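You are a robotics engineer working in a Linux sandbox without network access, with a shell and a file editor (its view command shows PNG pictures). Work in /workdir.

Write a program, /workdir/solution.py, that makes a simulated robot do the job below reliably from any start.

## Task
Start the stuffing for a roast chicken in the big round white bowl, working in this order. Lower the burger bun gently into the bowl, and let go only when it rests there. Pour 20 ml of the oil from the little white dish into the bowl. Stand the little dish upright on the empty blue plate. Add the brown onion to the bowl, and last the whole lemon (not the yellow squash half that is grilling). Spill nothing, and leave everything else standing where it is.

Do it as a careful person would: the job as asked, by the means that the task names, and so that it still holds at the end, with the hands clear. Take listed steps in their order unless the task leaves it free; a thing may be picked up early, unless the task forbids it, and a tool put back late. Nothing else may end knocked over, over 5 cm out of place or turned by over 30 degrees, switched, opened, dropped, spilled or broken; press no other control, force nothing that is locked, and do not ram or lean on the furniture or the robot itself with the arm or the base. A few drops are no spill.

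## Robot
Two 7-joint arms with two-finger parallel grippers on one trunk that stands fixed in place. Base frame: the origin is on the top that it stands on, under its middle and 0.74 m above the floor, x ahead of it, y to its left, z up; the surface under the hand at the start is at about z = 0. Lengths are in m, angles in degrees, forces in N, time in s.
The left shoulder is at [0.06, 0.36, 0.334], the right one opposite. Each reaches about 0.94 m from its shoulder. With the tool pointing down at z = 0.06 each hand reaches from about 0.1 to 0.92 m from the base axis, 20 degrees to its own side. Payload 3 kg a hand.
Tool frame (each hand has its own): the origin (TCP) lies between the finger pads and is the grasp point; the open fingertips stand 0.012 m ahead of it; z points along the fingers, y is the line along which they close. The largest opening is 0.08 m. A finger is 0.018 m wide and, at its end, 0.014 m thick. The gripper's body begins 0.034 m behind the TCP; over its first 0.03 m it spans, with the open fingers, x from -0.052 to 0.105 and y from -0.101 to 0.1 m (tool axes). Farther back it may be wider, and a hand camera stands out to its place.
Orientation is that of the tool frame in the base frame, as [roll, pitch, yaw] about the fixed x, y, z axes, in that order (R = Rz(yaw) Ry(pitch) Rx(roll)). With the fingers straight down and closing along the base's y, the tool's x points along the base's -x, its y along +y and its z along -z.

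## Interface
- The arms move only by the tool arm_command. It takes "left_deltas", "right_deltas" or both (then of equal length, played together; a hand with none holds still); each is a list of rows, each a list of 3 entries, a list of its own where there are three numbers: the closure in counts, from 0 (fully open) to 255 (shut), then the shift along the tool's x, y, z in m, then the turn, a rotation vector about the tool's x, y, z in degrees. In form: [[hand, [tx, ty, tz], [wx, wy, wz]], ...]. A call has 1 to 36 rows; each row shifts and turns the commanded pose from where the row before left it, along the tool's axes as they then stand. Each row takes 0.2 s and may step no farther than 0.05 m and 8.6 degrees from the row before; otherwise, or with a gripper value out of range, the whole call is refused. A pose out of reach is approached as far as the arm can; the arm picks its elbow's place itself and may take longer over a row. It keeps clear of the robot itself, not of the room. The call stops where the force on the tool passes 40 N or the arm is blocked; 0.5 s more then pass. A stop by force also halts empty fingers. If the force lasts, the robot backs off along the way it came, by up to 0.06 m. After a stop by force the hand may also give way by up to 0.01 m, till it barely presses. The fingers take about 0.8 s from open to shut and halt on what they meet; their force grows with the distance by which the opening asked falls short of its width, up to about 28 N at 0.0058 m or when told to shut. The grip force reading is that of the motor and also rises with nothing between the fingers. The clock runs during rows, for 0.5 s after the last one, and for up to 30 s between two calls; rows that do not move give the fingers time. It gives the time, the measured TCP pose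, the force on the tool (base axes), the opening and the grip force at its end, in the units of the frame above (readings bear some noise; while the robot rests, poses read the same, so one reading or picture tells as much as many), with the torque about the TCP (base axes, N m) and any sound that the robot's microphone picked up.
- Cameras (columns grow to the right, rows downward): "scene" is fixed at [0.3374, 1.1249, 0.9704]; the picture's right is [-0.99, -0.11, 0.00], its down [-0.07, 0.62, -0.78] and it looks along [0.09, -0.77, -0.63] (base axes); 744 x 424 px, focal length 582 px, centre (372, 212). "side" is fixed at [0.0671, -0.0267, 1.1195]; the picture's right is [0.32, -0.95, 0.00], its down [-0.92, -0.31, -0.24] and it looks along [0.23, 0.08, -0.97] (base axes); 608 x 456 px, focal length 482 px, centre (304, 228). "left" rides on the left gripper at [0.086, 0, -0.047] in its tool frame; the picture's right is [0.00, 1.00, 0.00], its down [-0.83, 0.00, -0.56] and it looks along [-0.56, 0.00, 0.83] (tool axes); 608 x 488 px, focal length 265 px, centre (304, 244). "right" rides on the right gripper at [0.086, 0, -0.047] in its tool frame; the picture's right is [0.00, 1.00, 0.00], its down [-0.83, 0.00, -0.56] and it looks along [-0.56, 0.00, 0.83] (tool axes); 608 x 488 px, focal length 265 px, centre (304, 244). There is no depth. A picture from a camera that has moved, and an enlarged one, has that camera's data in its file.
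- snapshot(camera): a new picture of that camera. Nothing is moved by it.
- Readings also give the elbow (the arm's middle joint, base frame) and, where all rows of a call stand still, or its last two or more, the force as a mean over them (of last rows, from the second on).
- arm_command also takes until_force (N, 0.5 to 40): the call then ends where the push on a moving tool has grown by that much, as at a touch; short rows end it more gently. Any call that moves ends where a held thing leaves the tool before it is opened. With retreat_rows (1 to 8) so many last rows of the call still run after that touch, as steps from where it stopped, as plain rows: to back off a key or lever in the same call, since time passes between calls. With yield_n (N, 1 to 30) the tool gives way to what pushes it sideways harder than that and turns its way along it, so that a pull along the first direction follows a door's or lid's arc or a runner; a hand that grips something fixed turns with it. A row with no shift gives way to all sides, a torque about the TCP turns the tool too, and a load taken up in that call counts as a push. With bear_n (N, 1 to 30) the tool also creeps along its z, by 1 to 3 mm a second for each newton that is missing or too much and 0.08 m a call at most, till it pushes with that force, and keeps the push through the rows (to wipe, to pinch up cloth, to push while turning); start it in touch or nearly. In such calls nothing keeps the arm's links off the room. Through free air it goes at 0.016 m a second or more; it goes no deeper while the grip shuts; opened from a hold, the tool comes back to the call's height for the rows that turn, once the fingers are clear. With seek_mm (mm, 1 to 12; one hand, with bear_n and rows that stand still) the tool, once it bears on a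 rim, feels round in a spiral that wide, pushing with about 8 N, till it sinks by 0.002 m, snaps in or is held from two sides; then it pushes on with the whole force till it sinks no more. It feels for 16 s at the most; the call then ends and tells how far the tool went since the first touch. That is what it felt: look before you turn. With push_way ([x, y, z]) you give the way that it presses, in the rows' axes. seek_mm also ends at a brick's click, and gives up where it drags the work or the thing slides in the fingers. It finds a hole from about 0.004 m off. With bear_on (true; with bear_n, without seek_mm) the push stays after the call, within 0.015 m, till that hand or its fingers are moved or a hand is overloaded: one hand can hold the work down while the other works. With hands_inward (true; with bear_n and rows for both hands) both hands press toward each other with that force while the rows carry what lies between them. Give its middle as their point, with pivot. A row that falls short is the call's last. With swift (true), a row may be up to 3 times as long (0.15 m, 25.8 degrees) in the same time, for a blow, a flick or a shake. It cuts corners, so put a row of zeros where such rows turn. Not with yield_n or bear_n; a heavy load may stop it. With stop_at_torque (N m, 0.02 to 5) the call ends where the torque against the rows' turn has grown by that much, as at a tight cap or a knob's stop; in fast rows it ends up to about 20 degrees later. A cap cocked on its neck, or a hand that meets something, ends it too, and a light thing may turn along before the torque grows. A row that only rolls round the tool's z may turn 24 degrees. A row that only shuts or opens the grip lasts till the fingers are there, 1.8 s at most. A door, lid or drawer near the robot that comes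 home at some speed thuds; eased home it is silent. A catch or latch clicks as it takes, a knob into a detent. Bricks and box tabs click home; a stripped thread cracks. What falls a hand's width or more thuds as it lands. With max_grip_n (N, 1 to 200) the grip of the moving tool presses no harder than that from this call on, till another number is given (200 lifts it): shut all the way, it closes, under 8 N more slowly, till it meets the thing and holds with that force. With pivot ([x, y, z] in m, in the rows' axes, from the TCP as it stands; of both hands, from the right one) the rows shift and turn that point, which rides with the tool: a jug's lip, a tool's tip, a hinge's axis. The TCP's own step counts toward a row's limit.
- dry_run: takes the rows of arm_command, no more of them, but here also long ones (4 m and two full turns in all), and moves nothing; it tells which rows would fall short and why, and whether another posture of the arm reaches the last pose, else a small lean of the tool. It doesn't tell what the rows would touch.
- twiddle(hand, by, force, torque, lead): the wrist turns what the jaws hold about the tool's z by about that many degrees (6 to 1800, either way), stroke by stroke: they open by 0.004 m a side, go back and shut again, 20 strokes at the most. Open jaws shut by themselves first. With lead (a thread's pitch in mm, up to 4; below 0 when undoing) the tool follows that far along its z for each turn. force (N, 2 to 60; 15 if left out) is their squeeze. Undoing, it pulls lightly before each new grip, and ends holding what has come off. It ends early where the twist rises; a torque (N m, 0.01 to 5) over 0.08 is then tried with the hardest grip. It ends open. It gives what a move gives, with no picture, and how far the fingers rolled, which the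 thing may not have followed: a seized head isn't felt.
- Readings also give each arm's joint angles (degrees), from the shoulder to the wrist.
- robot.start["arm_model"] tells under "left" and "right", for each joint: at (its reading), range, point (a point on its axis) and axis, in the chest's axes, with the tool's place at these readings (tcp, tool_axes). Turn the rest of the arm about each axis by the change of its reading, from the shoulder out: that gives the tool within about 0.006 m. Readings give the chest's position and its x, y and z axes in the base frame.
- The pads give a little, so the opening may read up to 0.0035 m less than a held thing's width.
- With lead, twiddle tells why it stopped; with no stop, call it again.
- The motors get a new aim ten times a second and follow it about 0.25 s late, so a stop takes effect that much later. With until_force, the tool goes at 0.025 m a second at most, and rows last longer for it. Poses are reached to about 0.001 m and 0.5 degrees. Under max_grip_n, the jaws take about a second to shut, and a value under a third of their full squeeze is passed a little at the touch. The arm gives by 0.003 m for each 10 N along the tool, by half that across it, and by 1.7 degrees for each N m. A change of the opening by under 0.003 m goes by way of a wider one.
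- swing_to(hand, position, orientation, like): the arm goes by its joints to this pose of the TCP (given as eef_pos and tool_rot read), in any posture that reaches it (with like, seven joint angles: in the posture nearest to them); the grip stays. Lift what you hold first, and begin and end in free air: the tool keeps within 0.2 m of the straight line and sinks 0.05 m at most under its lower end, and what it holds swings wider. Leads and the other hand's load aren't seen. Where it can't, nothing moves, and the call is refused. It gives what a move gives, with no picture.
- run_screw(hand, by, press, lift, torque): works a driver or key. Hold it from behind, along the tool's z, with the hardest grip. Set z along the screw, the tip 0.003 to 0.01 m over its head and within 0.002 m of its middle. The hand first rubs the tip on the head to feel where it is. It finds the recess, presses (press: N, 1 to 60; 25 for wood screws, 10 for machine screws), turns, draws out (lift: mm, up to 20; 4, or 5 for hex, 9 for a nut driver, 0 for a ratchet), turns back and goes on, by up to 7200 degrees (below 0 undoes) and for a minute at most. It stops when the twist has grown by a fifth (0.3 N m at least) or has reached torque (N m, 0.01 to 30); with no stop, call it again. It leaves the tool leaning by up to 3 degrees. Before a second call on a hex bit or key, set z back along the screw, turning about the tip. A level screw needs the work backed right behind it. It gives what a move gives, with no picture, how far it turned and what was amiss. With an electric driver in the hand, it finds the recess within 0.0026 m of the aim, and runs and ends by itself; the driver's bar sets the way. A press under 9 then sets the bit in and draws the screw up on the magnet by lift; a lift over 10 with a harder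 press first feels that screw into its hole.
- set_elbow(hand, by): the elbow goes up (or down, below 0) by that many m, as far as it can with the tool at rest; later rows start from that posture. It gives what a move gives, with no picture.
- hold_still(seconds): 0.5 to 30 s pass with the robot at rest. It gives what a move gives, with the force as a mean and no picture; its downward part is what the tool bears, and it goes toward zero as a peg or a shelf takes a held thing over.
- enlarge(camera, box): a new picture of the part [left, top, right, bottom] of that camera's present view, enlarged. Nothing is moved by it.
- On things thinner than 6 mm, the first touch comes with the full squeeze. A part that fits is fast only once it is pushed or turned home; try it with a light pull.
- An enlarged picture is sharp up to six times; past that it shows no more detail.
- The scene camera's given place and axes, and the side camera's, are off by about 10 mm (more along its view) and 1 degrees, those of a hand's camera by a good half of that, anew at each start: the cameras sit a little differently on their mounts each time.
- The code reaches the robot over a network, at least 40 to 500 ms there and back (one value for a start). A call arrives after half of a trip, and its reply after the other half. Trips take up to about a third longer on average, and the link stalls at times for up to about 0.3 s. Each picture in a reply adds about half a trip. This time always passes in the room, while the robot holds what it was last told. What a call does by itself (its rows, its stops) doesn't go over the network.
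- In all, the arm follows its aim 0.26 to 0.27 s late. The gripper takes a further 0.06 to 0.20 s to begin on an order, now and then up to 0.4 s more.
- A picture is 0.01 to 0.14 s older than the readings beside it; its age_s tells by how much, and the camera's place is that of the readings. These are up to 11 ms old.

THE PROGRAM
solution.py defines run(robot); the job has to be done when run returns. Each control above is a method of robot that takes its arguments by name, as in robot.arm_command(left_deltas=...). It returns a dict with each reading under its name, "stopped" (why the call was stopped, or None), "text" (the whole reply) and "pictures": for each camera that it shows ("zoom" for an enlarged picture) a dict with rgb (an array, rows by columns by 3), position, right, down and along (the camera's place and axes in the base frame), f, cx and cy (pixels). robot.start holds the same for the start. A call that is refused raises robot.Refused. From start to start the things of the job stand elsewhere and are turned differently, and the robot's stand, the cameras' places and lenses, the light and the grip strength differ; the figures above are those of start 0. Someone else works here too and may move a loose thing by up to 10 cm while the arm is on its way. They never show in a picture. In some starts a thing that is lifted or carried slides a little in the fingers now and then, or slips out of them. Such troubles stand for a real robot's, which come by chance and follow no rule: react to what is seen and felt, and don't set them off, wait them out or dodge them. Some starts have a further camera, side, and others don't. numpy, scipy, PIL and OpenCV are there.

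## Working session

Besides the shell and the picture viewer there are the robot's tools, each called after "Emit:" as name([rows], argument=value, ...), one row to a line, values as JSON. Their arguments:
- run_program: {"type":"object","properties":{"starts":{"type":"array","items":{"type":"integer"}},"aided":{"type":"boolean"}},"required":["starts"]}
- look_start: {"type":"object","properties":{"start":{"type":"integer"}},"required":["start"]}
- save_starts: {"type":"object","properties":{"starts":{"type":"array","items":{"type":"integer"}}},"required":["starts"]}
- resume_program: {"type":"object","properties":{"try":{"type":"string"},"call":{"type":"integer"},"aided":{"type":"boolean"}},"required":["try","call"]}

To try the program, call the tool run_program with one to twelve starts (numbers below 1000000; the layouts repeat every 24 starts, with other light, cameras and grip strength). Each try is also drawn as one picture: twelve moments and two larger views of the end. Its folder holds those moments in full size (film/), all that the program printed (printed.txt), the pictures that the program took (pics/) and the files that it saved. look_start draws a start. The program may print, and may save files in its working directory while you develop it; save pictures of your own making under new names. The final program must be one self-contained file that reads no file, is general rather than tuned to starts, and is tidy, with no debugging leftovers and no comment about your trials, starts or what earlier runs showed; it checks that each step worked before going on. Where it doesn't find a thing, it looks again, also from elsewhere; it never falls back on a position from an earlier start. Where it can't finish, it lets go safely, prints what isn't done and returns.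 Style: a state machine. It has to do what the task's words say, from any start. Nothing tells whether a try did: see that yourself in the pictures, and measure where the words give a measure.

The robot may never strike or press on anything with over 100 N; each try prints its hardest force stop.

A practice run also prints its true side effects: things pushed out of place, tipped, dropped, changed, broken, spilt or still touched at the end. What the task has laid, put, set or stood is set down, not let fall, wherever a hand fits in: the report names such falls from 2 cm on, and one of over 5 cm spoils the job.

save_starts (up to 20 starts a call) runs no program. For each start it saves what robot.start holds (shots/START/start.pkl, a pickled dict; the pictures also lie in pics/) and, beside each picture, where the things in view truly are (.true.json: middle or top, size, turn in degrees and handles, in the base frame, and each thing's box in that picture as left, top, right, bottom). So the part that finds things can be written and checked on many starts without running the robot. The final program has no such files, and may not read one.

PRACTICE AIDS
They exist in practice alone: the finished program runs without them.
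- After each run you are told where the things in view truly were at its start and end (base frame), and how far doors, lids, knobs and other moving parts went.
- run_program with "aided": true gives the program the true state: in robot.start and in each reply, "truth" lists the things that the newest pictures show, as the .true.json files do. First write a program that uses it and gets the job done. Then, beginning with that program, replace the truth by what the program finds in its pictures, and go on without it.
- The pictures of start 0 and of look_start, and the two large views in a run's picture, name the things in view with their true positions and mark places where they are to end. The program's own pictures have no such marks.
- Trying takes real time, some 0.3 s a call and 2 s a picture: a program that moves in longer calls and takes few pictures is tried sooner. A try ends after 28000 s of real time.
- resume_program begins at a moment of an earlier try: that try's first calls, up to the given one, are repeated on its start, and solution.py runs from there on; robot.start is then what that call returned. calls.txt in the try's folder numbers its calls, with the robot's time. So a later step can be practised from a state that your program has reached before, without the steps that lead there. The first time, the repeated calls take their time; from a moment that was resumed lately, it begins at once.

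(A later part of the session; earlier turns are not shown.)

Emit:
run_program(starts=[4452,4621,4790,4959,5128,5297,5466,5635,5804,5973,6142,6311])

```text
start 4452: the program ran to its end; ended at 365 s after 164 calls; force stops 0; side effects: none; picture: runs/050_start4452/film.png
truly, at the start (base frame, m): burger bun middle [0.32, 0.128, 0.138]; white vegetable bowl middle [0.564, -0.176, 0.033], turned -170.0 degrees; white oil dish middle [0.328, -0.335, 0.015], turned -82.0 degrees; blue meat plate middle [0.58, 0.11, 0.013], turned -90.0 degrees; onion middle [0.283, 0.24, 0.039], turned 53.0 degrees; lemon middle [0.294, -0.201, 0.029]; yellow squash half middle [0.487, 0.38, 0.209], turned -90.0 degrees; barbecue sauce bottle flip lid middle [0.38, -0.54, 0.2], turned to -0.0 degrees (shut 0.0, open 150.0); lid middle [0.65, -0.53, 0.282], turned -70.0 degrees; thick chicken breast middle [0.558, 0.485, 0.216]; drink can middle [0.32, 0.13, 0.058], turned -90.0 degrees; salt shaker middle [0.58, -0.44, 0.044], turned -90.0 degrees; barbecue sauce bottle middle [0.38, -0.54, 0.098], turned -10.0 degrees; pepper mill middle [0.67, -0.45, 0.09], turned -90.0 degrees; dial middle [0.5, -0.53, 0.048], turned to 0.0 degrees (shut 0.0, open 355.0); olive oil bottle middle [0.65, -0.53, 0.144], turned -70.0 degrees
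truly, at the end (base frame, m): burger bun middle [0.536, -0.185, 0.035]; white vegetable bowl middle [0.566, -0.174, 0.033], turned -169.0 degrees; white oil dish middle [0.58, 0.11, 0.021], turned 98.0 degrees; blue meat plate middle [0.58, 0.11, 0.013], turned -90.0 degrees; onion middle [0.6, -0.142, 0.051], turned -41.0 degrees; lemon middle [0.611, -0.21, 0.049]; thick chicken breast middle [0.558, 0.485, 0.216]; chicken strip middle [0.548, 0.608, 0.206]; lid middle [0.65, -0.53, 0.282], turned -70.0 degrees; barbecue sauce bottle flip lid middle [0.38, -0.54, 0.2], turned to -0.0 degrees (shut 0.0, open 150.0); cast iron grate middle [0.565, 0.582, 0.193], turned -85.0 degrees; yellow squash half middle [0.487, 0.38, 0.209], turned -90.0 degrees; flat chicken breast middle [0.566, 0.691, 0.21]; courgette piece middle [0.483, 0.761, 0.21], turned -96.0 degrees; courgette piece middle [0.539, 0.769, 0.212], turned -82.0 degrees; gas grill middle [0.565, 0.582, 0.103], turned -85.0 degrees
truly, parts that move: barbecue sauce bottle flip lid turns from 0 (shut) to 150 (open) degrees: -0 at the start, -0 to -0 on the way, -0 at the end; dial turns from 0 (shut) to 355 (open) degrees: 0 at the start, 0 to 0 on the way, 0 at the end
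All steps are done.

start 4621: the program ran to its end; ended at 323 s after 164 calls; force stops 0; side effects: none; picture: runs/050_start4621/film.png
truly, at the start (base frame, m): burger bun middle [0.32, 0.128, 0.138]; white vegetable bowl middle [0.635, -0.192, 0.033], turned 18.0 degrees; white oil dish middle [0.207, -0.305, 0.015], turned 88.0 degrees; blue meat plate middle [0.58, 0.11, 0.013], turned -90.0 degrees; onion middle [0.171, 0.228, 0.039], turned -25.0 degrees; lemon middle [0.384, -0.221, 0.029]; yellow squash half middle [0.487, 0.38, 0.209], turned -90.0 degrees; lid middle [0.65, -0.53, 0.282], turned -70.0 degrees; barbecue sauce bottle flip lid middle [0.38, -0.54, 0.2], turned to -0.0 degrees (shut 0.0, open 150.0); thick chicken breast middle [0.558, 0.485, 0.216]; salt shaker middle [0.58, -0.44, 0.044], turned -90.0 degrees; pepper mill middle [0.67, -0.45, 0.09], turned -90.0 degrees; olive oil bottle middle [0.65, -0.53, 0.144], turned -70.0 degrees; dial middle [0.5, -0.53, 0.048], turned to 0.0 degrees (shut 0.0, open 355.0); barbecue sauce bottle middle [0.38, -0.54, 0.098], turned -10.0 degrees; short tongs middle [0.818, 0.204, 0.019], turned 175.0 degrees
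truly, at the end (base frame, m): burger bun middle [0.605, -0.191, 0.034]; white vegetable bowl middle [0.635, -0.192, 0.033], turned 18.0 degrees; white oil dish middle [0.582, 0.111, 0.021], turned -73.0 degrees; blue meat plate middle [0.58, 0.11, 0.013], turned -90.0 degrees; onion middle [0.683, -0.225, 0.052], turned 99.0 degrees; lemon middle [0.665, -0.151, 0.056]; thick chicken breast middle [0.558, 0.485, 0.216]; chicken strip middle [0.549, 0.608, 0.206]; lid middle [0.65, -0.53, 0.282], turned -70.0 degrees; barbecue sauce bottle flip lid middle [0.38, -0.54, 0.2], turned to -0.0 degrees (shut 0.0, open 150.0); cast iron grate middle [0.565, 0.582, 0.193], turned -85.0 degrees; yellow squash half middle [0.487, 0.38, 0.209], turned -90.0 degrees; flat chicken breast middle [0.566, 0.691, 0.21]; courgette piece middle [0.483, 0.761, 0.21], turned -96.0 degrees; courgette piece middle [0.539, 0.769, 0.212], turned -82.0 degrees; gas grill middle [0.565, 0.582, 0.103], turned -85.0 degrees
truly, parts that move: barbecue sauce bottle flip lid turns from 0 (shut) to 150 (open) degrees: -0 at the start, -0 to -0 on the way, -0 at the end; dial turns from 0 (shut) to 355 (open) degrees: 0 at the start, 0 to 0 on the way, 0 at the end
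All steps are done.

start 4790: the program ran to its end; ended at 658 s after 324 calls; force stops 0; side effects: spilled 26 ml or g; something was spilt; picture: runs/050_start4790/film.png
truly, at the start (base frame, m): burger bun middle [0.37, 0.128, 0.138]; white vegetable bowl middle [0.654, -0.231, 0.033], turned -106.0 degrees; white oil dish middle [0.456, -0.256, 0.015], turned 168.0 degrees; blue meat plate middle [0.63, 0.11, 0.013], turned -90.0 degrees; onion middle [0.277, 0.339, 0.039], turned -60.0 degrees; lemon middle [0.419, -0.068, 0.029]; yellow squash half middle [0.537, 0.38, 0.209], turned -90.0 degrees; drink can middle [0.37, 0.13, 0.058], turned -90.0 degrees; lid middle [0.7, -0.53, 0.282], turned -70.0 degrees; barbecue sauce bottle flip lid middle [0.43, -0.54, 0.2], turned to -0.0 degrees (shut 0.0, open 150.0); thick chicken breast middle [0.608, 0.485, 0.216]; salt shaker middle [0.63, -0.44, 0.044], turned -90.0 degrees; pepper mill middle [0.72, -0.45, 0.09], turned -90.0 degrees; olive oil bottle middle [0.7, -0.53, 0.144], turned -70.0 degrees; dial middle [0.55, -0.53, 0.048], turned to 0.0 degrees (shut 0.0, open 355.0); barbecue sauce bottle middle [0.43, -0.54, 0.098], turned -10.0 degrees
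truly, at the end (base frame, m): burger bun middle [0.63, -0.249, 0.034]; white vegetable bowl middle [0.656, -0.23, 0.033], turned -104.0 degrees; white oil dish middle [0.632, 0.112, 0.021], turned -36.0 degrees; blue meat plate middle [0.63, 0.11, 0.013], turned -90.0 degrees; onion middle [0.691, -0.19, 0.053], turned -140.0 degrees; lemon middle [0.708, -0.259, 0.051]; thick chicken breast middle [0.608, 0.485, 0.216]; barbecue sauce bottle flip lid middle [0.43, -0.54, 0.2], turned to -0.0 degrees (shut 0.0, open 150.0); chicken strip middle [0.598, 0.608, 0.206]; yellow squash half middle [0.537, 0.38, 0.209], turned -90.0 degrees; cast iron grate middle [0.615, 0.582, 0.193], turned -85.0 degrees; lid middle [0.7, -0.53, 0.282], turned -70.0 degrees; flat chicken breast middle [0.616, 0.691, 0.21]; courgette piece middle [0.533, 0.761, 0.21], turned -96.0 degrees; courgette piece middle [0.589, 0.769, 0.212], turned -82.0 degrees; gas grill middle [0.615, 0.582, 0.103], turned -85.0 degrees
truly, parts that move: barbecue sauce bottle flip lid turns from 0 (shut) to 150 (open) degrees: -0 at the start, -0 to -0 on the way, -0 at the end; dial turns from 0 (shut) to 355 (open) degrees: 0 at the start, 0 to 0 on the way, 0 at the end
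pick: the dish is not between the fingers
carry: the dish is not between the fingers
pick: the dish is not between the fingers
All steps are done.
Amiss: the dish slipped out of the fingers, so oil may be spilt; the oil that is left does not show that 20 ml were poured

start 4959: the program ran to its end; ended at 316 s after 168 calls; force stops 0; side effects: none; picture: runs/050_start4959/film.png
truly, at the start (base frame, m): burger bun middle [0.37, 0.228, 0.138]; white vegetable bowl middle [0.651, -0.12, 0.033], turned 163.0 degrees; white oil dish middle [0.285, -0.424, 0.015], turned 62.0 degrees; blue meat plate middle [0.63, 0.21, 0.013], turned -90.0 degrees; onion middle [0.338, 0.42, 0.039], turned -7.0 degrees; lemon middle [0.349, 0.143, 0.029]; yellow squash half middle [0.537, 0.48, 0.209], turned -90.0 degrees; thick chicken breast middle [0.608, 0.585, 0.216]; barbecue sauce bottle flip lid middle [0.43, -0.44, 0.2], turned to -0.0 degrees (shut 0.0, open 150.0); lid middle [0.7, -0.43, 0.282], turned -70.0 degrees; drink can middle [0.37, 0.23, 0.058], turned -90.0 degrees; salt shaker middle [0.63, -0.34, 0.044], turned -90.0 degrees; pepper mill middle [0.72, -0.35, 0.09], turned -90.0 degrees; short tongs middle [0.868, 0.304, 0.019], turned 175.0 degrees; olive oil bottle middle [0.7, -0.43, 0.144], turned -70.0 degrees; barbecue sauce bottle middle [0.43, -0.44, 0.098], turned -10.0 degrees
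truly, at the end (base frame, m): burger bun middle [0.621, -0.13, 0.035]; white vegetable bowl middle [0.651, -0.12, 0.033], turned 163.0 degrees; white oil dish middle [0.632, 0.21, 0.021], turned -168.0 degrees; blue meat plate middle [0.63, 0.21, 0.013], turned -90.0 degrees; onion middle [0.692, -0.132, 0.052], turned -143.0 degrees; lemon middle [0.668, -0.071, 0.046]; yellow squash half middle [0.537, 0.48, 0.209], turned -90.0 degrees; thick chicken breast middle [0.608, 0.585, 0.216]; barbecue sauce bottle flip lid middle [0.43, -0.44, 0.2], turned to -0.0 degrees (shut 0.0, open 150.0); chicken strip middle [0.599, 0.708, 0.206]; cast iron grate middle [0.615, 0.682, 0.193], turned -85.0 degrees; lid middle [0.7, -0.43, 0.282], turned -70.0 degrees; flat chicken breast middle [0.616, 0.791, 0.21]; gas grill middle [0.615, 0.682, 0.103], turned -85.0 degrees; courgette piece middle [0.533, 0.861, 0.21], turned -96.0 degrees
truly, parts that move: barbecue sauce bottle flip lid turns from 0 (shut) to 150 (open) degrees: -0 at the start, -0 to -0 on the way, -0 at the end; dial turns from 0 (shut) to 355 (open) degrees: 0 at the start, 0 to 0 on the way, 0 at the end
All steps are done.

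start 5128: the program ran to its end; ended at 323 s after 169 calls; force stops 0; side effects: none; picture: runs/050_start5128/film.png
truly, at the start (base frame, m): burger bun middle [0.32, 0.178, 0.138]; white vegetable bowl middle [0.583, -0.121, 0.033], turned -174.0 degrees; white oil dish middle [0.366, -0.08, 0.015], turned 149.0 degrees; blue meat plate middle [0.58, 0.16, 0.013], turned -90.0 degrees; onion middle [0.196, 0.228, 0.039], turned 159.0 degrees; lemon middle [0.394, -0.21, 0.029]; yellow squash half middle [0.487, 0.43, 0.209], turned -90.0 degrees; thick chicken breast middle [0.558, 0.535, 0.216]; cast iron grate middle [0.565, 0.632, 0.193], turned -85.0 degrees; lid middle [0.65, -0.48, 0.282], turned -70.0 degrees; chicken strip middle [0.548, 0.658, 0.206]; short tongs middle [0.818, 0.254, 0.019], turned 175.0 degrees; gas grill middle [0.565, 0.632, 0.103], turned -85.0 degrees; barbecue sauce bottle flip lid middle [0.38, -0.49, 0.2], turned to -0.0 degrees (shut 0.0, open 150.0); drink can middle [0.32, 0.18, 0.058], turned -90.0 degrees; pepper mill middle [0.67, -0.4, 0.09], turned -90.0 degrees
truly, at the end (base frame, m): burger bun middle [0.609, -0.144, 0.037]; white vegetable bowl middle [0.581, -0.119, 0.033], turned -175.0 degrees; white oil dish middle [0.58, 0.162, 0.021], turned -13.0 degrees; blue meat plate middle [0.58, 0.16, 0.013], turned -90.0 degrees; onion middle [0.533, -0.116, 0.051], turned -16.0 degrees; lemon middle [0.581, -0.069, 0.041]; thick chicken breast middle [0.558, 0.535, 0.216]; yellow squash half middle [0.487, 0.43, 0.209], turned -90.0 degrees; chicken strip middle [0.548, 0.658, 0.206]; lid middle [0.65, -0.48, 0.282], turned -70.0 degrees; cast iron grate middle [0.565, 0.632, 0.193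], turned -85.0 degrees; barbecue sauce bottle flip lid middle [0.38, -0.49, 0.2], turned to -0.0 degrees (shut 0.0, open 150.0); flat chicken breast middle [0.566, 0.741, 0.21]; gas grill middle [0.565, 0.632, 0.103], turned -85.0 degrees; courgette piece middle [0.483, 0.811, 0.21], turned -96.0 degrees; courgette piece middle [0.539, 0.819, 0.212], turned -82.0 degrees
truly, parts that move: barbecue sauce bottle flip lid turns from 0 (shut) to 150 (open) degrees: -0 at the start, -0 to -0 on the way, -0 at the end; dial turns from 0 (shut) to 355 (open) degrees: 0 at the start, 0 to 0 on the way, 0 at the end
All steps are done.

start 5297: the program ran to its end; ended at 332 s after 177 calls; force stops 0; side effects: none; picture: runs/050_start5297/film.png
truly, at the start (base frame, m): burger bun middle [0.37, 0.028, 0.138]; white vegetable bowl middle [0.606, -0.328, 0.033], turned -82.0 degrees; white oil dish middle [0.34, -0.501, 0.015], turned 114.0 degrees; blue meat plate middle [0.63, 0.01, 0.013], turned -90.0 degrees; onion middle [0.227, 0.299, 0.039], turned -115.0 degrees; lemon middle [0.365, -0.278, 0.029]; yellow squash half middle [0.537, 0.28, 0.209], turned -90.0 degrees; barbecue sauce bottle flip lid middle [0.43, -0.64, 0.2], turned to -0.0 degrees (shut 0.0, open 150.0); lid middle [0.7, -0.63, 0.282], turned -70.0 degrees; salt shaker middle [0.63, -0.54, 0.044], turned -90.0 degrees; thick chicken breast middle [0.608, 0.385, 0.216]; pepper mill middle [0.72, -0.55, 0.09], turned -90.0 degrees; olive oil bottle middle [0.7, -0.63, 0.144], turned -70.0 degrees; barbecue sauce bottle middle [0.43, -0.64, 0.098], turned -10.0 degrees; dial middle [0.55, -0.63, 0.048], turned to 0.0 degrees (shut 0.0, open 355.0); kitchen timer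 middle [0.55, -0.63, 0.017], turned -90.0 degrees
truly, at the end (base frame, m): burger bun middle [0.589, -0.354, 0.035]; white vegetable bowl middle [0.607, -0.326, 0.033], turned -81.0 degrees; white oil dish middle [0.63, 0.011, 0.021], turned 135.0 degrees; blue meat plate middle [0.63, 0.01, 0.013], turned -90.0 degrees; onion middle [0.649, -0.302, 0.051], turned -70.0 degrees; lemon middle [0.584, -0.278, 0.051]; barbecue sauce bottle flip lid middle [0.43, -0.64, 0.2], turned to -0.0 degrees (shut 0.0, open 150.0); chicken strip middle [0.598, 0.508, 0.206]; flat chicken breast middle [0.616, 0.591, 0.21]; courgette piece middle [0.533, 0.661, 0.21], turned -96.0 degrees; cast iron grate middle [0.615, 0.482, 0.193], turned -85.0 degrees; thick chicken breast middle [0.608, 0.385, 0.216]; lid middle [0.7, -0.63, 0.282], turned -70.0 degrees; courgette piece middle [0.589, 0.669, 0.212], turned -82.0 degrees; yellow squash half middle [0.537, 0.28, 0.209], turned -90.0 degrees; gas grill middle [0.615, 0.482, 0.103], turned -85.0 degrees
truly, parts that move: barbecue sauce bottle flip lid turns from 0 (shut) to 150 (open) degrees: -0 at the start, -0 to -0 on the way, -0 at the end; dial turns from 0 (shut) to 355 (open) degrees: 0 at the start, 0 to 0 on the way, 0 at the end
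All steps are done.

start 5466: the program ran to its end; ended at 336 s after 165 calls; force stops 0; side effects: none; picture: runs/050_start5466/film.png
truly, at the start (base frame, m): burger bun middle [0.37, 0.128, 0.138]; white vegetable bowl middle [0.54, -0.161, 0.033], turned -93.0 degrees; white oil dish middle [0.345, -0.405, 0.015], turned -153.0 degrees; blue meat plate middle [0.63, 0.11, 0.013], turned -90.0 degrees; onion middle [0.25, 0.392, 0.039], turned 132.0 degrees; lemon middle [0.295, -0.25, 0.029]; lid middle [0.7, -0.53, 0.282], turned -70.0 degrees; yellow squash half middle [0.537, 0.38, 0.209], turned -90.0 degrees; barbecue sauce bottle flip lid middle [0.43, -0.54, 0.2], turned to -0.0 degrees (shut 0.0, open 150.0); pepper mill middle [0.72, -0.45, 0.09], turned -90.0 degrees; olive oil bottle middle [0.7, -0.53, 0.144], turned -70.0 degrees; salt shaker middle [0.63, -0.44, 0.044], turned -90.0 degrees; drink can middle [0.37, 0.13, 0.058], turned -90.0 degrees; dial middle [0.55, -0.53, 0.048], turned to 0.0 degrees (shut 0.0, open 355.0); thick chicken breast middle [0.608, 0.485, 0.216]; barbecue sauce bottle middle [0.43, -0.54, 0.098], turned -10.0 degrees
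truly, at the end (base frame, m): burger bun middle [0.515, -0.177, 0.034]; white vegetable bowl middle [0.54, -0.16, 0.033], turned -94.0 degrees; white oil dish middle [0.633, 0.11, 0.021], turned -1.0 degrees; blue meat plate middle [0.63, 0.11, 0.013], turned -90.0 degrees; onion middle [0.595, -0.147, 0.05], turned -22.0 degrees; lemon middle [0.542, -0.102, 0.048]; thick chicken breast middle [0.608, 0.485, 0.216]; barbecue sauce bottle flip lid middle [0.43, -0.54, 0.2], turned to -0.0 degrees (shut 0.0, open 150.0); chicken strip middle [0.598, 0.608, 0.206]; yellow squash half middle [0.537, 0.38, 0.209], turned -90.0 degrees; cast iron grate middle [0.615, 0.582, 0.193], turned -85.0 degrees; lid middle [0.7, -0.53, 0.282], turned -70.0 degrees; flat chicken breast middle [0.616, 0.691, 0.21]; courgette piece middle [0.533, 0.761, 0.21], turned -96.0 degrees; courgette piece middle [0.589, 0.769, 0.212], turned -82.0 degrees; gas grill middle [0.615, 0.582, 0.103], turned -85.0 degrees
truly, parts that move: barbecue sauce bottle flip lid turns from 0 (shut) to 150 (open) degrees: -0 at the start, -0 to -0 on the way, -0 at the end; dial turns from 0 (shut) to 355 (open) degrees: 0 at the start, 0 to 0 on the way, 0 at the end
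All steps are done.

start 5635: the program ran to its end; ended at 311 s after 161 calls; force stops 0; side effects: none; picture: runs/050_start5635/film.png
truly, at the start (base frame, m): burger bun middle [0.37, 0.028, 0.138]; white vegetable bowl middle [0.665, -0.313, 0.033], turned 159.0 degrees; white oil dish middle [0.436, -0.305, 0.015], turned -44.0 degrees; blue meat plate middle [0.63, 0.01, 0.013], turned -90.0 degrees; onion middle [0.231, 0.264, 0.039], turned 71.0 degrees; lemon middle [0.284, -0.256, 0.029]; yellow squash half middle [0.537, 0.28, 0.209], turned -90.0 degrees; drink can middle [0.37, 0.03, 0.058], turned -90.0 degrees; thick chicken breast middle [0.608, 0.385, 0.216]; barbecue sauce bottle flip lid middle [0.43, -0.64, 0.2], turned to -0.0 degrees (shut 0.0, open 150.0); barbecue sauce bottle middle [0.43, -0.64, 0.098], turned -10.0 degrees; lid middle [0.7, -0.63, 0.282], turned -70.0 degrees; cast iron grate middle [0.615, 0.482, 0.193], turned -85.0 degrees; short tongs middle [0.868, 0.104, 0.019], turned 175.0 degrees; salt shaker middle [0.63, -0.54, 0.044], turned -90.0 degrees
truly, at the end (base frame, m): burger bun middle [0.647, -0.339, 0.035]; white vegetable bowl middle [0.667, -0.311, 0.033], turned 160.0 degrees; white oil dish middle [0.631, 0.011, 0.021], turned -63.0 degrees; blue meat plate middle [0.63, 0.01, 0.013], turned -90.0 degrees; onion middle [0.708, -0.296, 0.051], turned 111.0 degrees; lemon middle [0.658, -0.265, 0.05]; barbecue sauce bottle flip lid middle [0.43, -0.64, 0.2], turned to -0.0 degrees (shut 0.0, open 150.0); chicken strip middle [0.598, 0.508, 0.206]; flat chicken breast middle [0.616, 0.591, 0.21]; courgette piece middle [0.533, 0.661, 0.21], turned -96.0 degrees; cast iron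 grate middle [0.615, 0.482, 0.193], turned -85.0 degrees; thick chicken breast middle [0.608, 0.385, 0.216]; lid middle [0.7, -0.63, 0.282], turned -70.0 degrees; courgette piece middle [0.589, 0.669, 0.212], turned -82.0 degrees; courgette piece middle [0.658, 0.689, 0.21], turned -88.0 degrees; yellow squash half middle [0.537, 0.28, 0.209], turned -90.0 degrees
truly, parts that move: barbecue sauce bottle flip lid turns from 0 (shut) to 150 (open) degrees: -0 at the start, -0 to -0 on the way, -0 at the end; dial turns from 0 (shut) to 355 (open) degrees: 0 at the start, 0 to 0 on the way, 0 at the end
All steps are done.

start 5804: the program ran to its end; ended at 304 s after 164 calls; force stops 0; side effects: none; picture: runs/050_start5804/film.png
truly, at the start (base frame, m): burger bun middle [0.32, 0.078, 0.138]; white vegetable bowl middle [0.518, -0.262, 0.033], turned -154.0 degrees; white oil dish middle [0.261, -0.28, 0.015], turned 117.0 degrees; blue meat plate middle [0.58, 0.06, 0.013], turned -90.0 degrees; onion middle [0.246, 0.271, 0.039], turned 19.0 degrees; lemon middle [0.299, -0.125, 0.029]; lid middle [0.65, -0.58, 0.282], turned -70.0 degrees; yellow squash half middle [0.487, 0.33, 0.209], turned -90.0 degrees; barbecue sauce bottle flip lid middle [0.38, -0.59, 0.2], turned to -0.0 degrees (shut 0.0, open 150.0); salt shaker middle [0.58, -0.49, 0.044], turned -90.0 degrees; pepper mill middle [0.67, -0.5, 0.09], turned -90.0 degrees; olive oil bottle middle [0.65, -0.58, 0.144], turned -70.0 degrees; drink can middle [0.32, 0.08, 0.058], turned -90.0 degrees; dial middle [0.5, -0.58, 0.048], turned to 0.0 degrees (shut 0.0, open 355.0); barbecue sauce bottle middle [0.38, -0.59, 0.098], turned -10.0 degrees; thick chicken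 breast middle [0.558, 0.435, 0.216]
truly, at the end (base frame, m): burger bun middle [0.548, -0.264, 0.034]; white vegetable bowl middle [0.518, -0.262, 0.033], turned -154.0 degrees; white oil dish middle [0.578, 0.06, 0.021], turned 27.0 degrees; blue meat plate middle [0.58, 0.06, 0.013], turned -90.0 degrees; onion middle [0.469, -0.238, 0.054], turned 30.0 degrees; lemon middle [0.492, -0.307, 0.057]; chicken strip middle [0.548, 0.558, 0.206]; lid middle [0.65, -0.58, 0.282], turned -70.0 degrees; thick chicken breast middle [0.558, 0.435, 0.216]; barbecue sauce bottle flip lid middle [0.38, -0.59, 0.2], turned to -0.0 degrees (shut 0.0, open 150.0); cast iron grate middle [0.565, 0.532, 0.193], turned -85.0 degrees; flat chicken breast middle [0.566, 0.641, 0.21]; courgette piece middle [0.483, 0.711, 0.21], turned -96.0 degrees; yellow squash half middle [0.487, 0.33, 0.209], turned -90.0 degrees; courgette piece middle [0.539, 0.719, 0.212], turned -82.0 degrees; gas grill middle [0.565, 0.532, 0.103], turned -85.0 degrees
truly, parts that move: barbecue sauce bottle flip lid turns from 0 (shut) to 150 (open) degrees: -0 at the start, -0 to -0 on the way, -0 at the end; dial turns from 0 (shut) to 355 (open) degrees: 0 at the start, 0 to 0 on the way, 0 at the end
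All steps are done.

start 5973: the program ran to its end; ended at 341 s after 162 calls; force stops 0; side effects: none; picture: runs/050_start5973/film.png
truly, at the start (base frame, m): burger bun middle [0.32, 0.178, 0.138]; white vegetable bowl middle [0.58, -0.1, 0.033], turned -90.0 degrees; white oil dish middle [0.437, -0.281, 0.015], turned -149.0 degrees; blue meat plate middle [0.58, 0.16, 0.013], turned -90.0 degrees; onion middle [0.214, 0.354, 0.039], turned 164.0 degrees; lemon middle [0.284, -0.21, 0.029]; yellow squash half middle [0.487, 0.43, 0.209], turned -90.0 degrees; thick chicken breast middle [0.558, 0.535, 0.216]; lid middle [0.65, -0.48, 0.282], turned -70.0 degrees; pepper mill middle [0.67, -0.4, 0.09], turned -90.0 degrees; drink can middle [0.32, 0.18, 0.058], turned -90.0 degrees; olive oil bottle middle [0.65, -0.48, 0.144], turned -70.0 degrees; cast iron grate middle [0.565, 0.632, 0.193], turned -85.0 degrees; salt shaker middle [0.58, -0.39, 0.044], turned -90.0 degrees; barbecue sauce bottle flip lid middle [0.38, -0.49, 0.2], turned to -0.0 degrees (shut 0.0, open 150.0); short tongs middle [0.818, 0.254, 0.019], turned 175.0 degrees
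truly, at the end (base frame, m): burger bun middle [0.555, -0.11, 0.033]; white vegetable bowl middle [0.58, -0.1, 0.033], turned -90.0 degrees; white oil dish middle [0.583, 0.161, 0.021], turned -108.0 degrees; blue meat plate middle [0.58, 0.16, 0.013], turned -90.0 degrees; onion middle [0.628, -0.117, 0.056], turned -174.0 degrees; lemon middle [0.604, -0.059, 0.058]; thick chicken breast middle [0.558, 0.535, 0.216]; yellow squash half middle [0.487, 0.43, 0.209], turned -90.0 degrees; chicken strip middle [0.548, 0.658, 0.206]; lid middle [0.65, -0.48, 0.282], turned -70.0 degrees; cast iron grate middle [0.565, 0.632, 0.193], turned -85.0 degrees; barbecue sauce bottle flip lid middle [0.38, -0.49, 0.2], turned to -0.0 degrees (shut 0.0, open 150.0); flat chicken breast middle [0.566, 0.741, 0.21]; gas grill middle [0.565, 0.632, 0.103], turned -85.0 degrees; courgette piece middle [0.483, 0.811, 0.21], turned -96.0 degrees; courgette piece middle [0.539, 0.819, 0.212], turned -82.0 degrees
truly, parts that move: barbecue sauce bottle flip lid turns from 0 (shut) to 150 (open) degrees: -0 at the start, -0 to -0 on the way, -0 at the end; dial turns from 0 (shut) to 355 (open) degrees: 0 at the start, 0 to 0 on the way, 0 at the end
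All steps are done.

start 6142: the program ran to its end; ended at 357 s after 164 calls; force stops 0; side effects: none; picture: runs/050_start6142/film.png
truly, at the start (base frame, m): burger bun middle [0.37, 0.028, 0.138]; white vegetable bowl middle [0.598, -0.267, 0.033], turned 100.0 degrees; white oil dish middle [0.237, -0.571, 0.015], turned -114.0 degrees; blue meat plate middle [0.63, 0.01, 0.013], turned -90.0 degrees; onion middle [0.242, 0.184, 0.039], turned -67.0 degrees; lemon middle [0.354, -0.277, 0.029]; yellow squash half middle [0.537, 0.28, 0.209], turned -90.0 degrees; lid middle [0.7, -0.63, 0.282], turned -70.0 degrees; barbecue sauce bottle flip lid middle [0.43, -0.64, 0.2], turned to -0.0 degrees (shut 0.0, open 150.0); drink can middle [0.37, 0.03, 0.058], turned -90.0 degrees; thick chicken breast middle [0.608, 0.385, 0.216]; barbecue sauce bottle middle [0.43, -0.64, 0.098], turned -10.0 degrees; olive oil bottle middle [0.7, -0.63, 0.144], turned -70.0 degrees; salt shaker middle [0.63, -0.54, 0.044], turned -90.0 degrees; pepper mill middle [0.72, -0.55, 0.09], turned -90.0 degrees; dial middle [0.55, -0.63, 0.048], turned to 0.0 degrees (shut 0.0, open 355.0)
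truly, at the end (base frame, m): burger bun middle [0.586, -0.295, 0.035]; white vegetable bowl middle [0.6, -0.266, 0.033], turned 102.0 degrees; white oil dish middle [0.634, 0.008, 0.021], turned -116.0 degrees; blue meat plate middle [0.63, 0.01, 0.013], turned -90.0 degrees; onion middle [0.597, -0.21, 0.051], turned -64.0 degrees; lemon middle [0.654, -0.253, 0.045]; barbecue sauce bottle flip lid middle [0.43, -0.64, 0.2], turned to -0.0 degrees (shut 0.0, open 150.0); chicken strip middle [0.599, 0.508, 0.206]; flat chicken breast middle [0.616, 0.591, 0.21]; courgette piece middle [0.533, 0.661, 0.21], turned -96.0 degrees; cast iron grate middle [0.615, 0.482, 0.193], turned -85.0 degrees; thick chicken breast middle [0.608, 0.385, 0.216]; lid middle [0.7, -0.63, 0.282], turned -70.0 degrees; courgette piece middle [0.589, 0.669, 0.212], turned -82.0 degrees; courgette piece middle [0.658, 0.689, 0.21], turned -88.0 degrees; yellow squash half middle [0.537, 0.28, 0.209], turned -90.0 degrees
truly, parts that move: barbecue sauce bottle flip lid turns from 0 (shut) to 150 (open) degrees: -0 at the start, -0 to -0 on the way, -0 at the end; dial turns from 0 (shut) to 355 (open) degrees: 0 at the start, 0 to 0 on the way, 0 at the end
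All steps are done.

start 6311: the program ran to its end; ended at 503 s after 276 calls; force stops 0; side effects: spilled 28 ml or g; something was spilt; picture: runs/050_start6311/film.png
truly, at the start (base frame, m): burger bun middle [0.37, 0.228, 0.138]; white vegetable bowl middle [0.694, -0.092, 0.033], turned -179.0 degrees; white oil dish middle [0.387, -0.255, 0.015], turned -159.0 degrees; blue meat plate middle [0.63, 0.21, 0.013], turned -90.0 degrees; onion middle [0.23, 0.323, 0.039], turned -106.0 degrees; lemon middle [0.433, -0.011, 0.029]; yellow squash half middle [0.537, 0.48, 0.209], turned -90.0 degrees; lid middle [0.7, -0.43, 0.282], turned -70.0 degrees; pepper mill middle [0.72, -0.35, 0.09], turned -90.0 degrees; salt shaker middle [0.63, -0.34, 0.044], turned -90.0 degrees; thick chicken breast middle [0.608, 0.585, 0.216]; olive oil bottle middle [0.7, -0.43, 0.144], turned -70.0 degrees; drink can middle [0.37, 0.23, 0.058], turned -90.0 degrees; barbecue sauce bottle flip lid middle [0.43, -0.44, 0.2], turned to -0.0 degrees (shut 0.0, open 150.0); dial middle [0.55, -0.43, 0.048], turned to 0.0 degrees (shut 0.0, open 355.0); kitchen timer middle [0.55, -0.43, 0.017], turned -90.0 degrees
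truly, at the end (base frame, m): burger bun middle [0.671, -0.101, 0.033]; white vegetable bowl middle [0.694, -0.092, 0.033], turned -179.0 degrees; white oil dish middle [0.63, 0.212, 0.021], turned -27.0 degrees; blue meat plate middle [0.63, 0.21, 0.013], turned -90.0 degrees; onion middle [0.23, 0.323, 0.039], turned -106.0 degrees; lemon middle [0.433, -0.011, 0.029]; yellow squash half middle [0.537, 0.48, 0.209], turned -90.0 degrees; thick chicken breast middle [0.608, 0.585, 0.216]; barbecue sauce bottle flip lid middle [0.43, -0.44, 0.2], turned to -0.0 degrees (shut 0.0, open 150.0); chicken strip middle [0.598, 0.708, 0.206]; cast iron grate middle [0.615, 0.682, 0.193], turned -85.0 degrees; lid middle [0.7, -0.43, 0.282], turned -70.0 degrees; flat chicken breast middle [0.616, 0.791, 0.21]; gas grill middle [0.615, 0.682, 0.103], turned -85.0 degrees; courgette piece middle [0.533, 0.861, 0.21], turned -96.0 degrees
truly, parts that move: barbecue sauce bottle flip lid turns from 0 (shut) to 150 (open) degrees: -0 at the start, -0 to -0 on the way, -0 at the end; dial turns from 0 (shut) to 355 (open) degrees: 0 at the start, 0 to 0 on the way, 0 at the end
carry: the dish is not between the fingers
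pour: the arm fell short
put_back: the arm fell short
inspect: the dish is not in sight
survey: not found: dish
survey: not found: dish
Not done: the dish is not on the plate; the onion is not in the bowl; the lemon is not in the bowl
Amiss: the dish slipped out of the fingers, so oil may be spilt; the oil that is left does not show that 20 ml were poured
```

```bash
cd /workdir; md5sum solution.py; wc -l solution.py; ls runs | tail -30; ls runs/050_start4790 runs/050_start6311; cat runs/050_start4790/printed.txt runs/050_start6311/printed.txt
```

```text
1f6302e976160ff1fc0853a0a6a24396  solution.py
1430 solution.py
046_start1225
046_start1250
046_start1275
046_start1300
046_start1325
046_start1350
046_start1375
046_start1400
046_start1425
046_start1450
046_start1475
048_start1250
048_start1275
049_start1225
049_start1250
049_start1275
049_start1425
049_start375
050_start4452
050_start4621
050_start4790
050_start4959
050_start5128
050_start5297
050_start5466
050_start5635
050_start5804
050_start5973
050_start6142
050_start6311
runs/050_start4790:
calls.txt
film
film.png
pics
printed.txt
solution.py

runs/050_start6311:
calls.txt
film
film.png
pics
printed.txt
solution.py
pick: the dish is not between the fingers
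carry: the dish is not between the fingers
pick: the dish is not between the fingers
All steps are done.
Amiss: the dish slipped out of the fingers, so oil may be spilt; the oil that is left does not show that 20 ml were poured
carry: the dish is not between the fingers
pour: the arm fell short
put_back: the arm fell short
inspect: the dish is not in sight
survey: not found: dish
survey: not found: dish
Not done: the dish is not on the plate; the onion is not in the bowl; the lemon is not in the bowl
Amiss: the dish slipped out of the fingers, so oil may be spilt; the oil that is left does not show that 20 ml were poured
```

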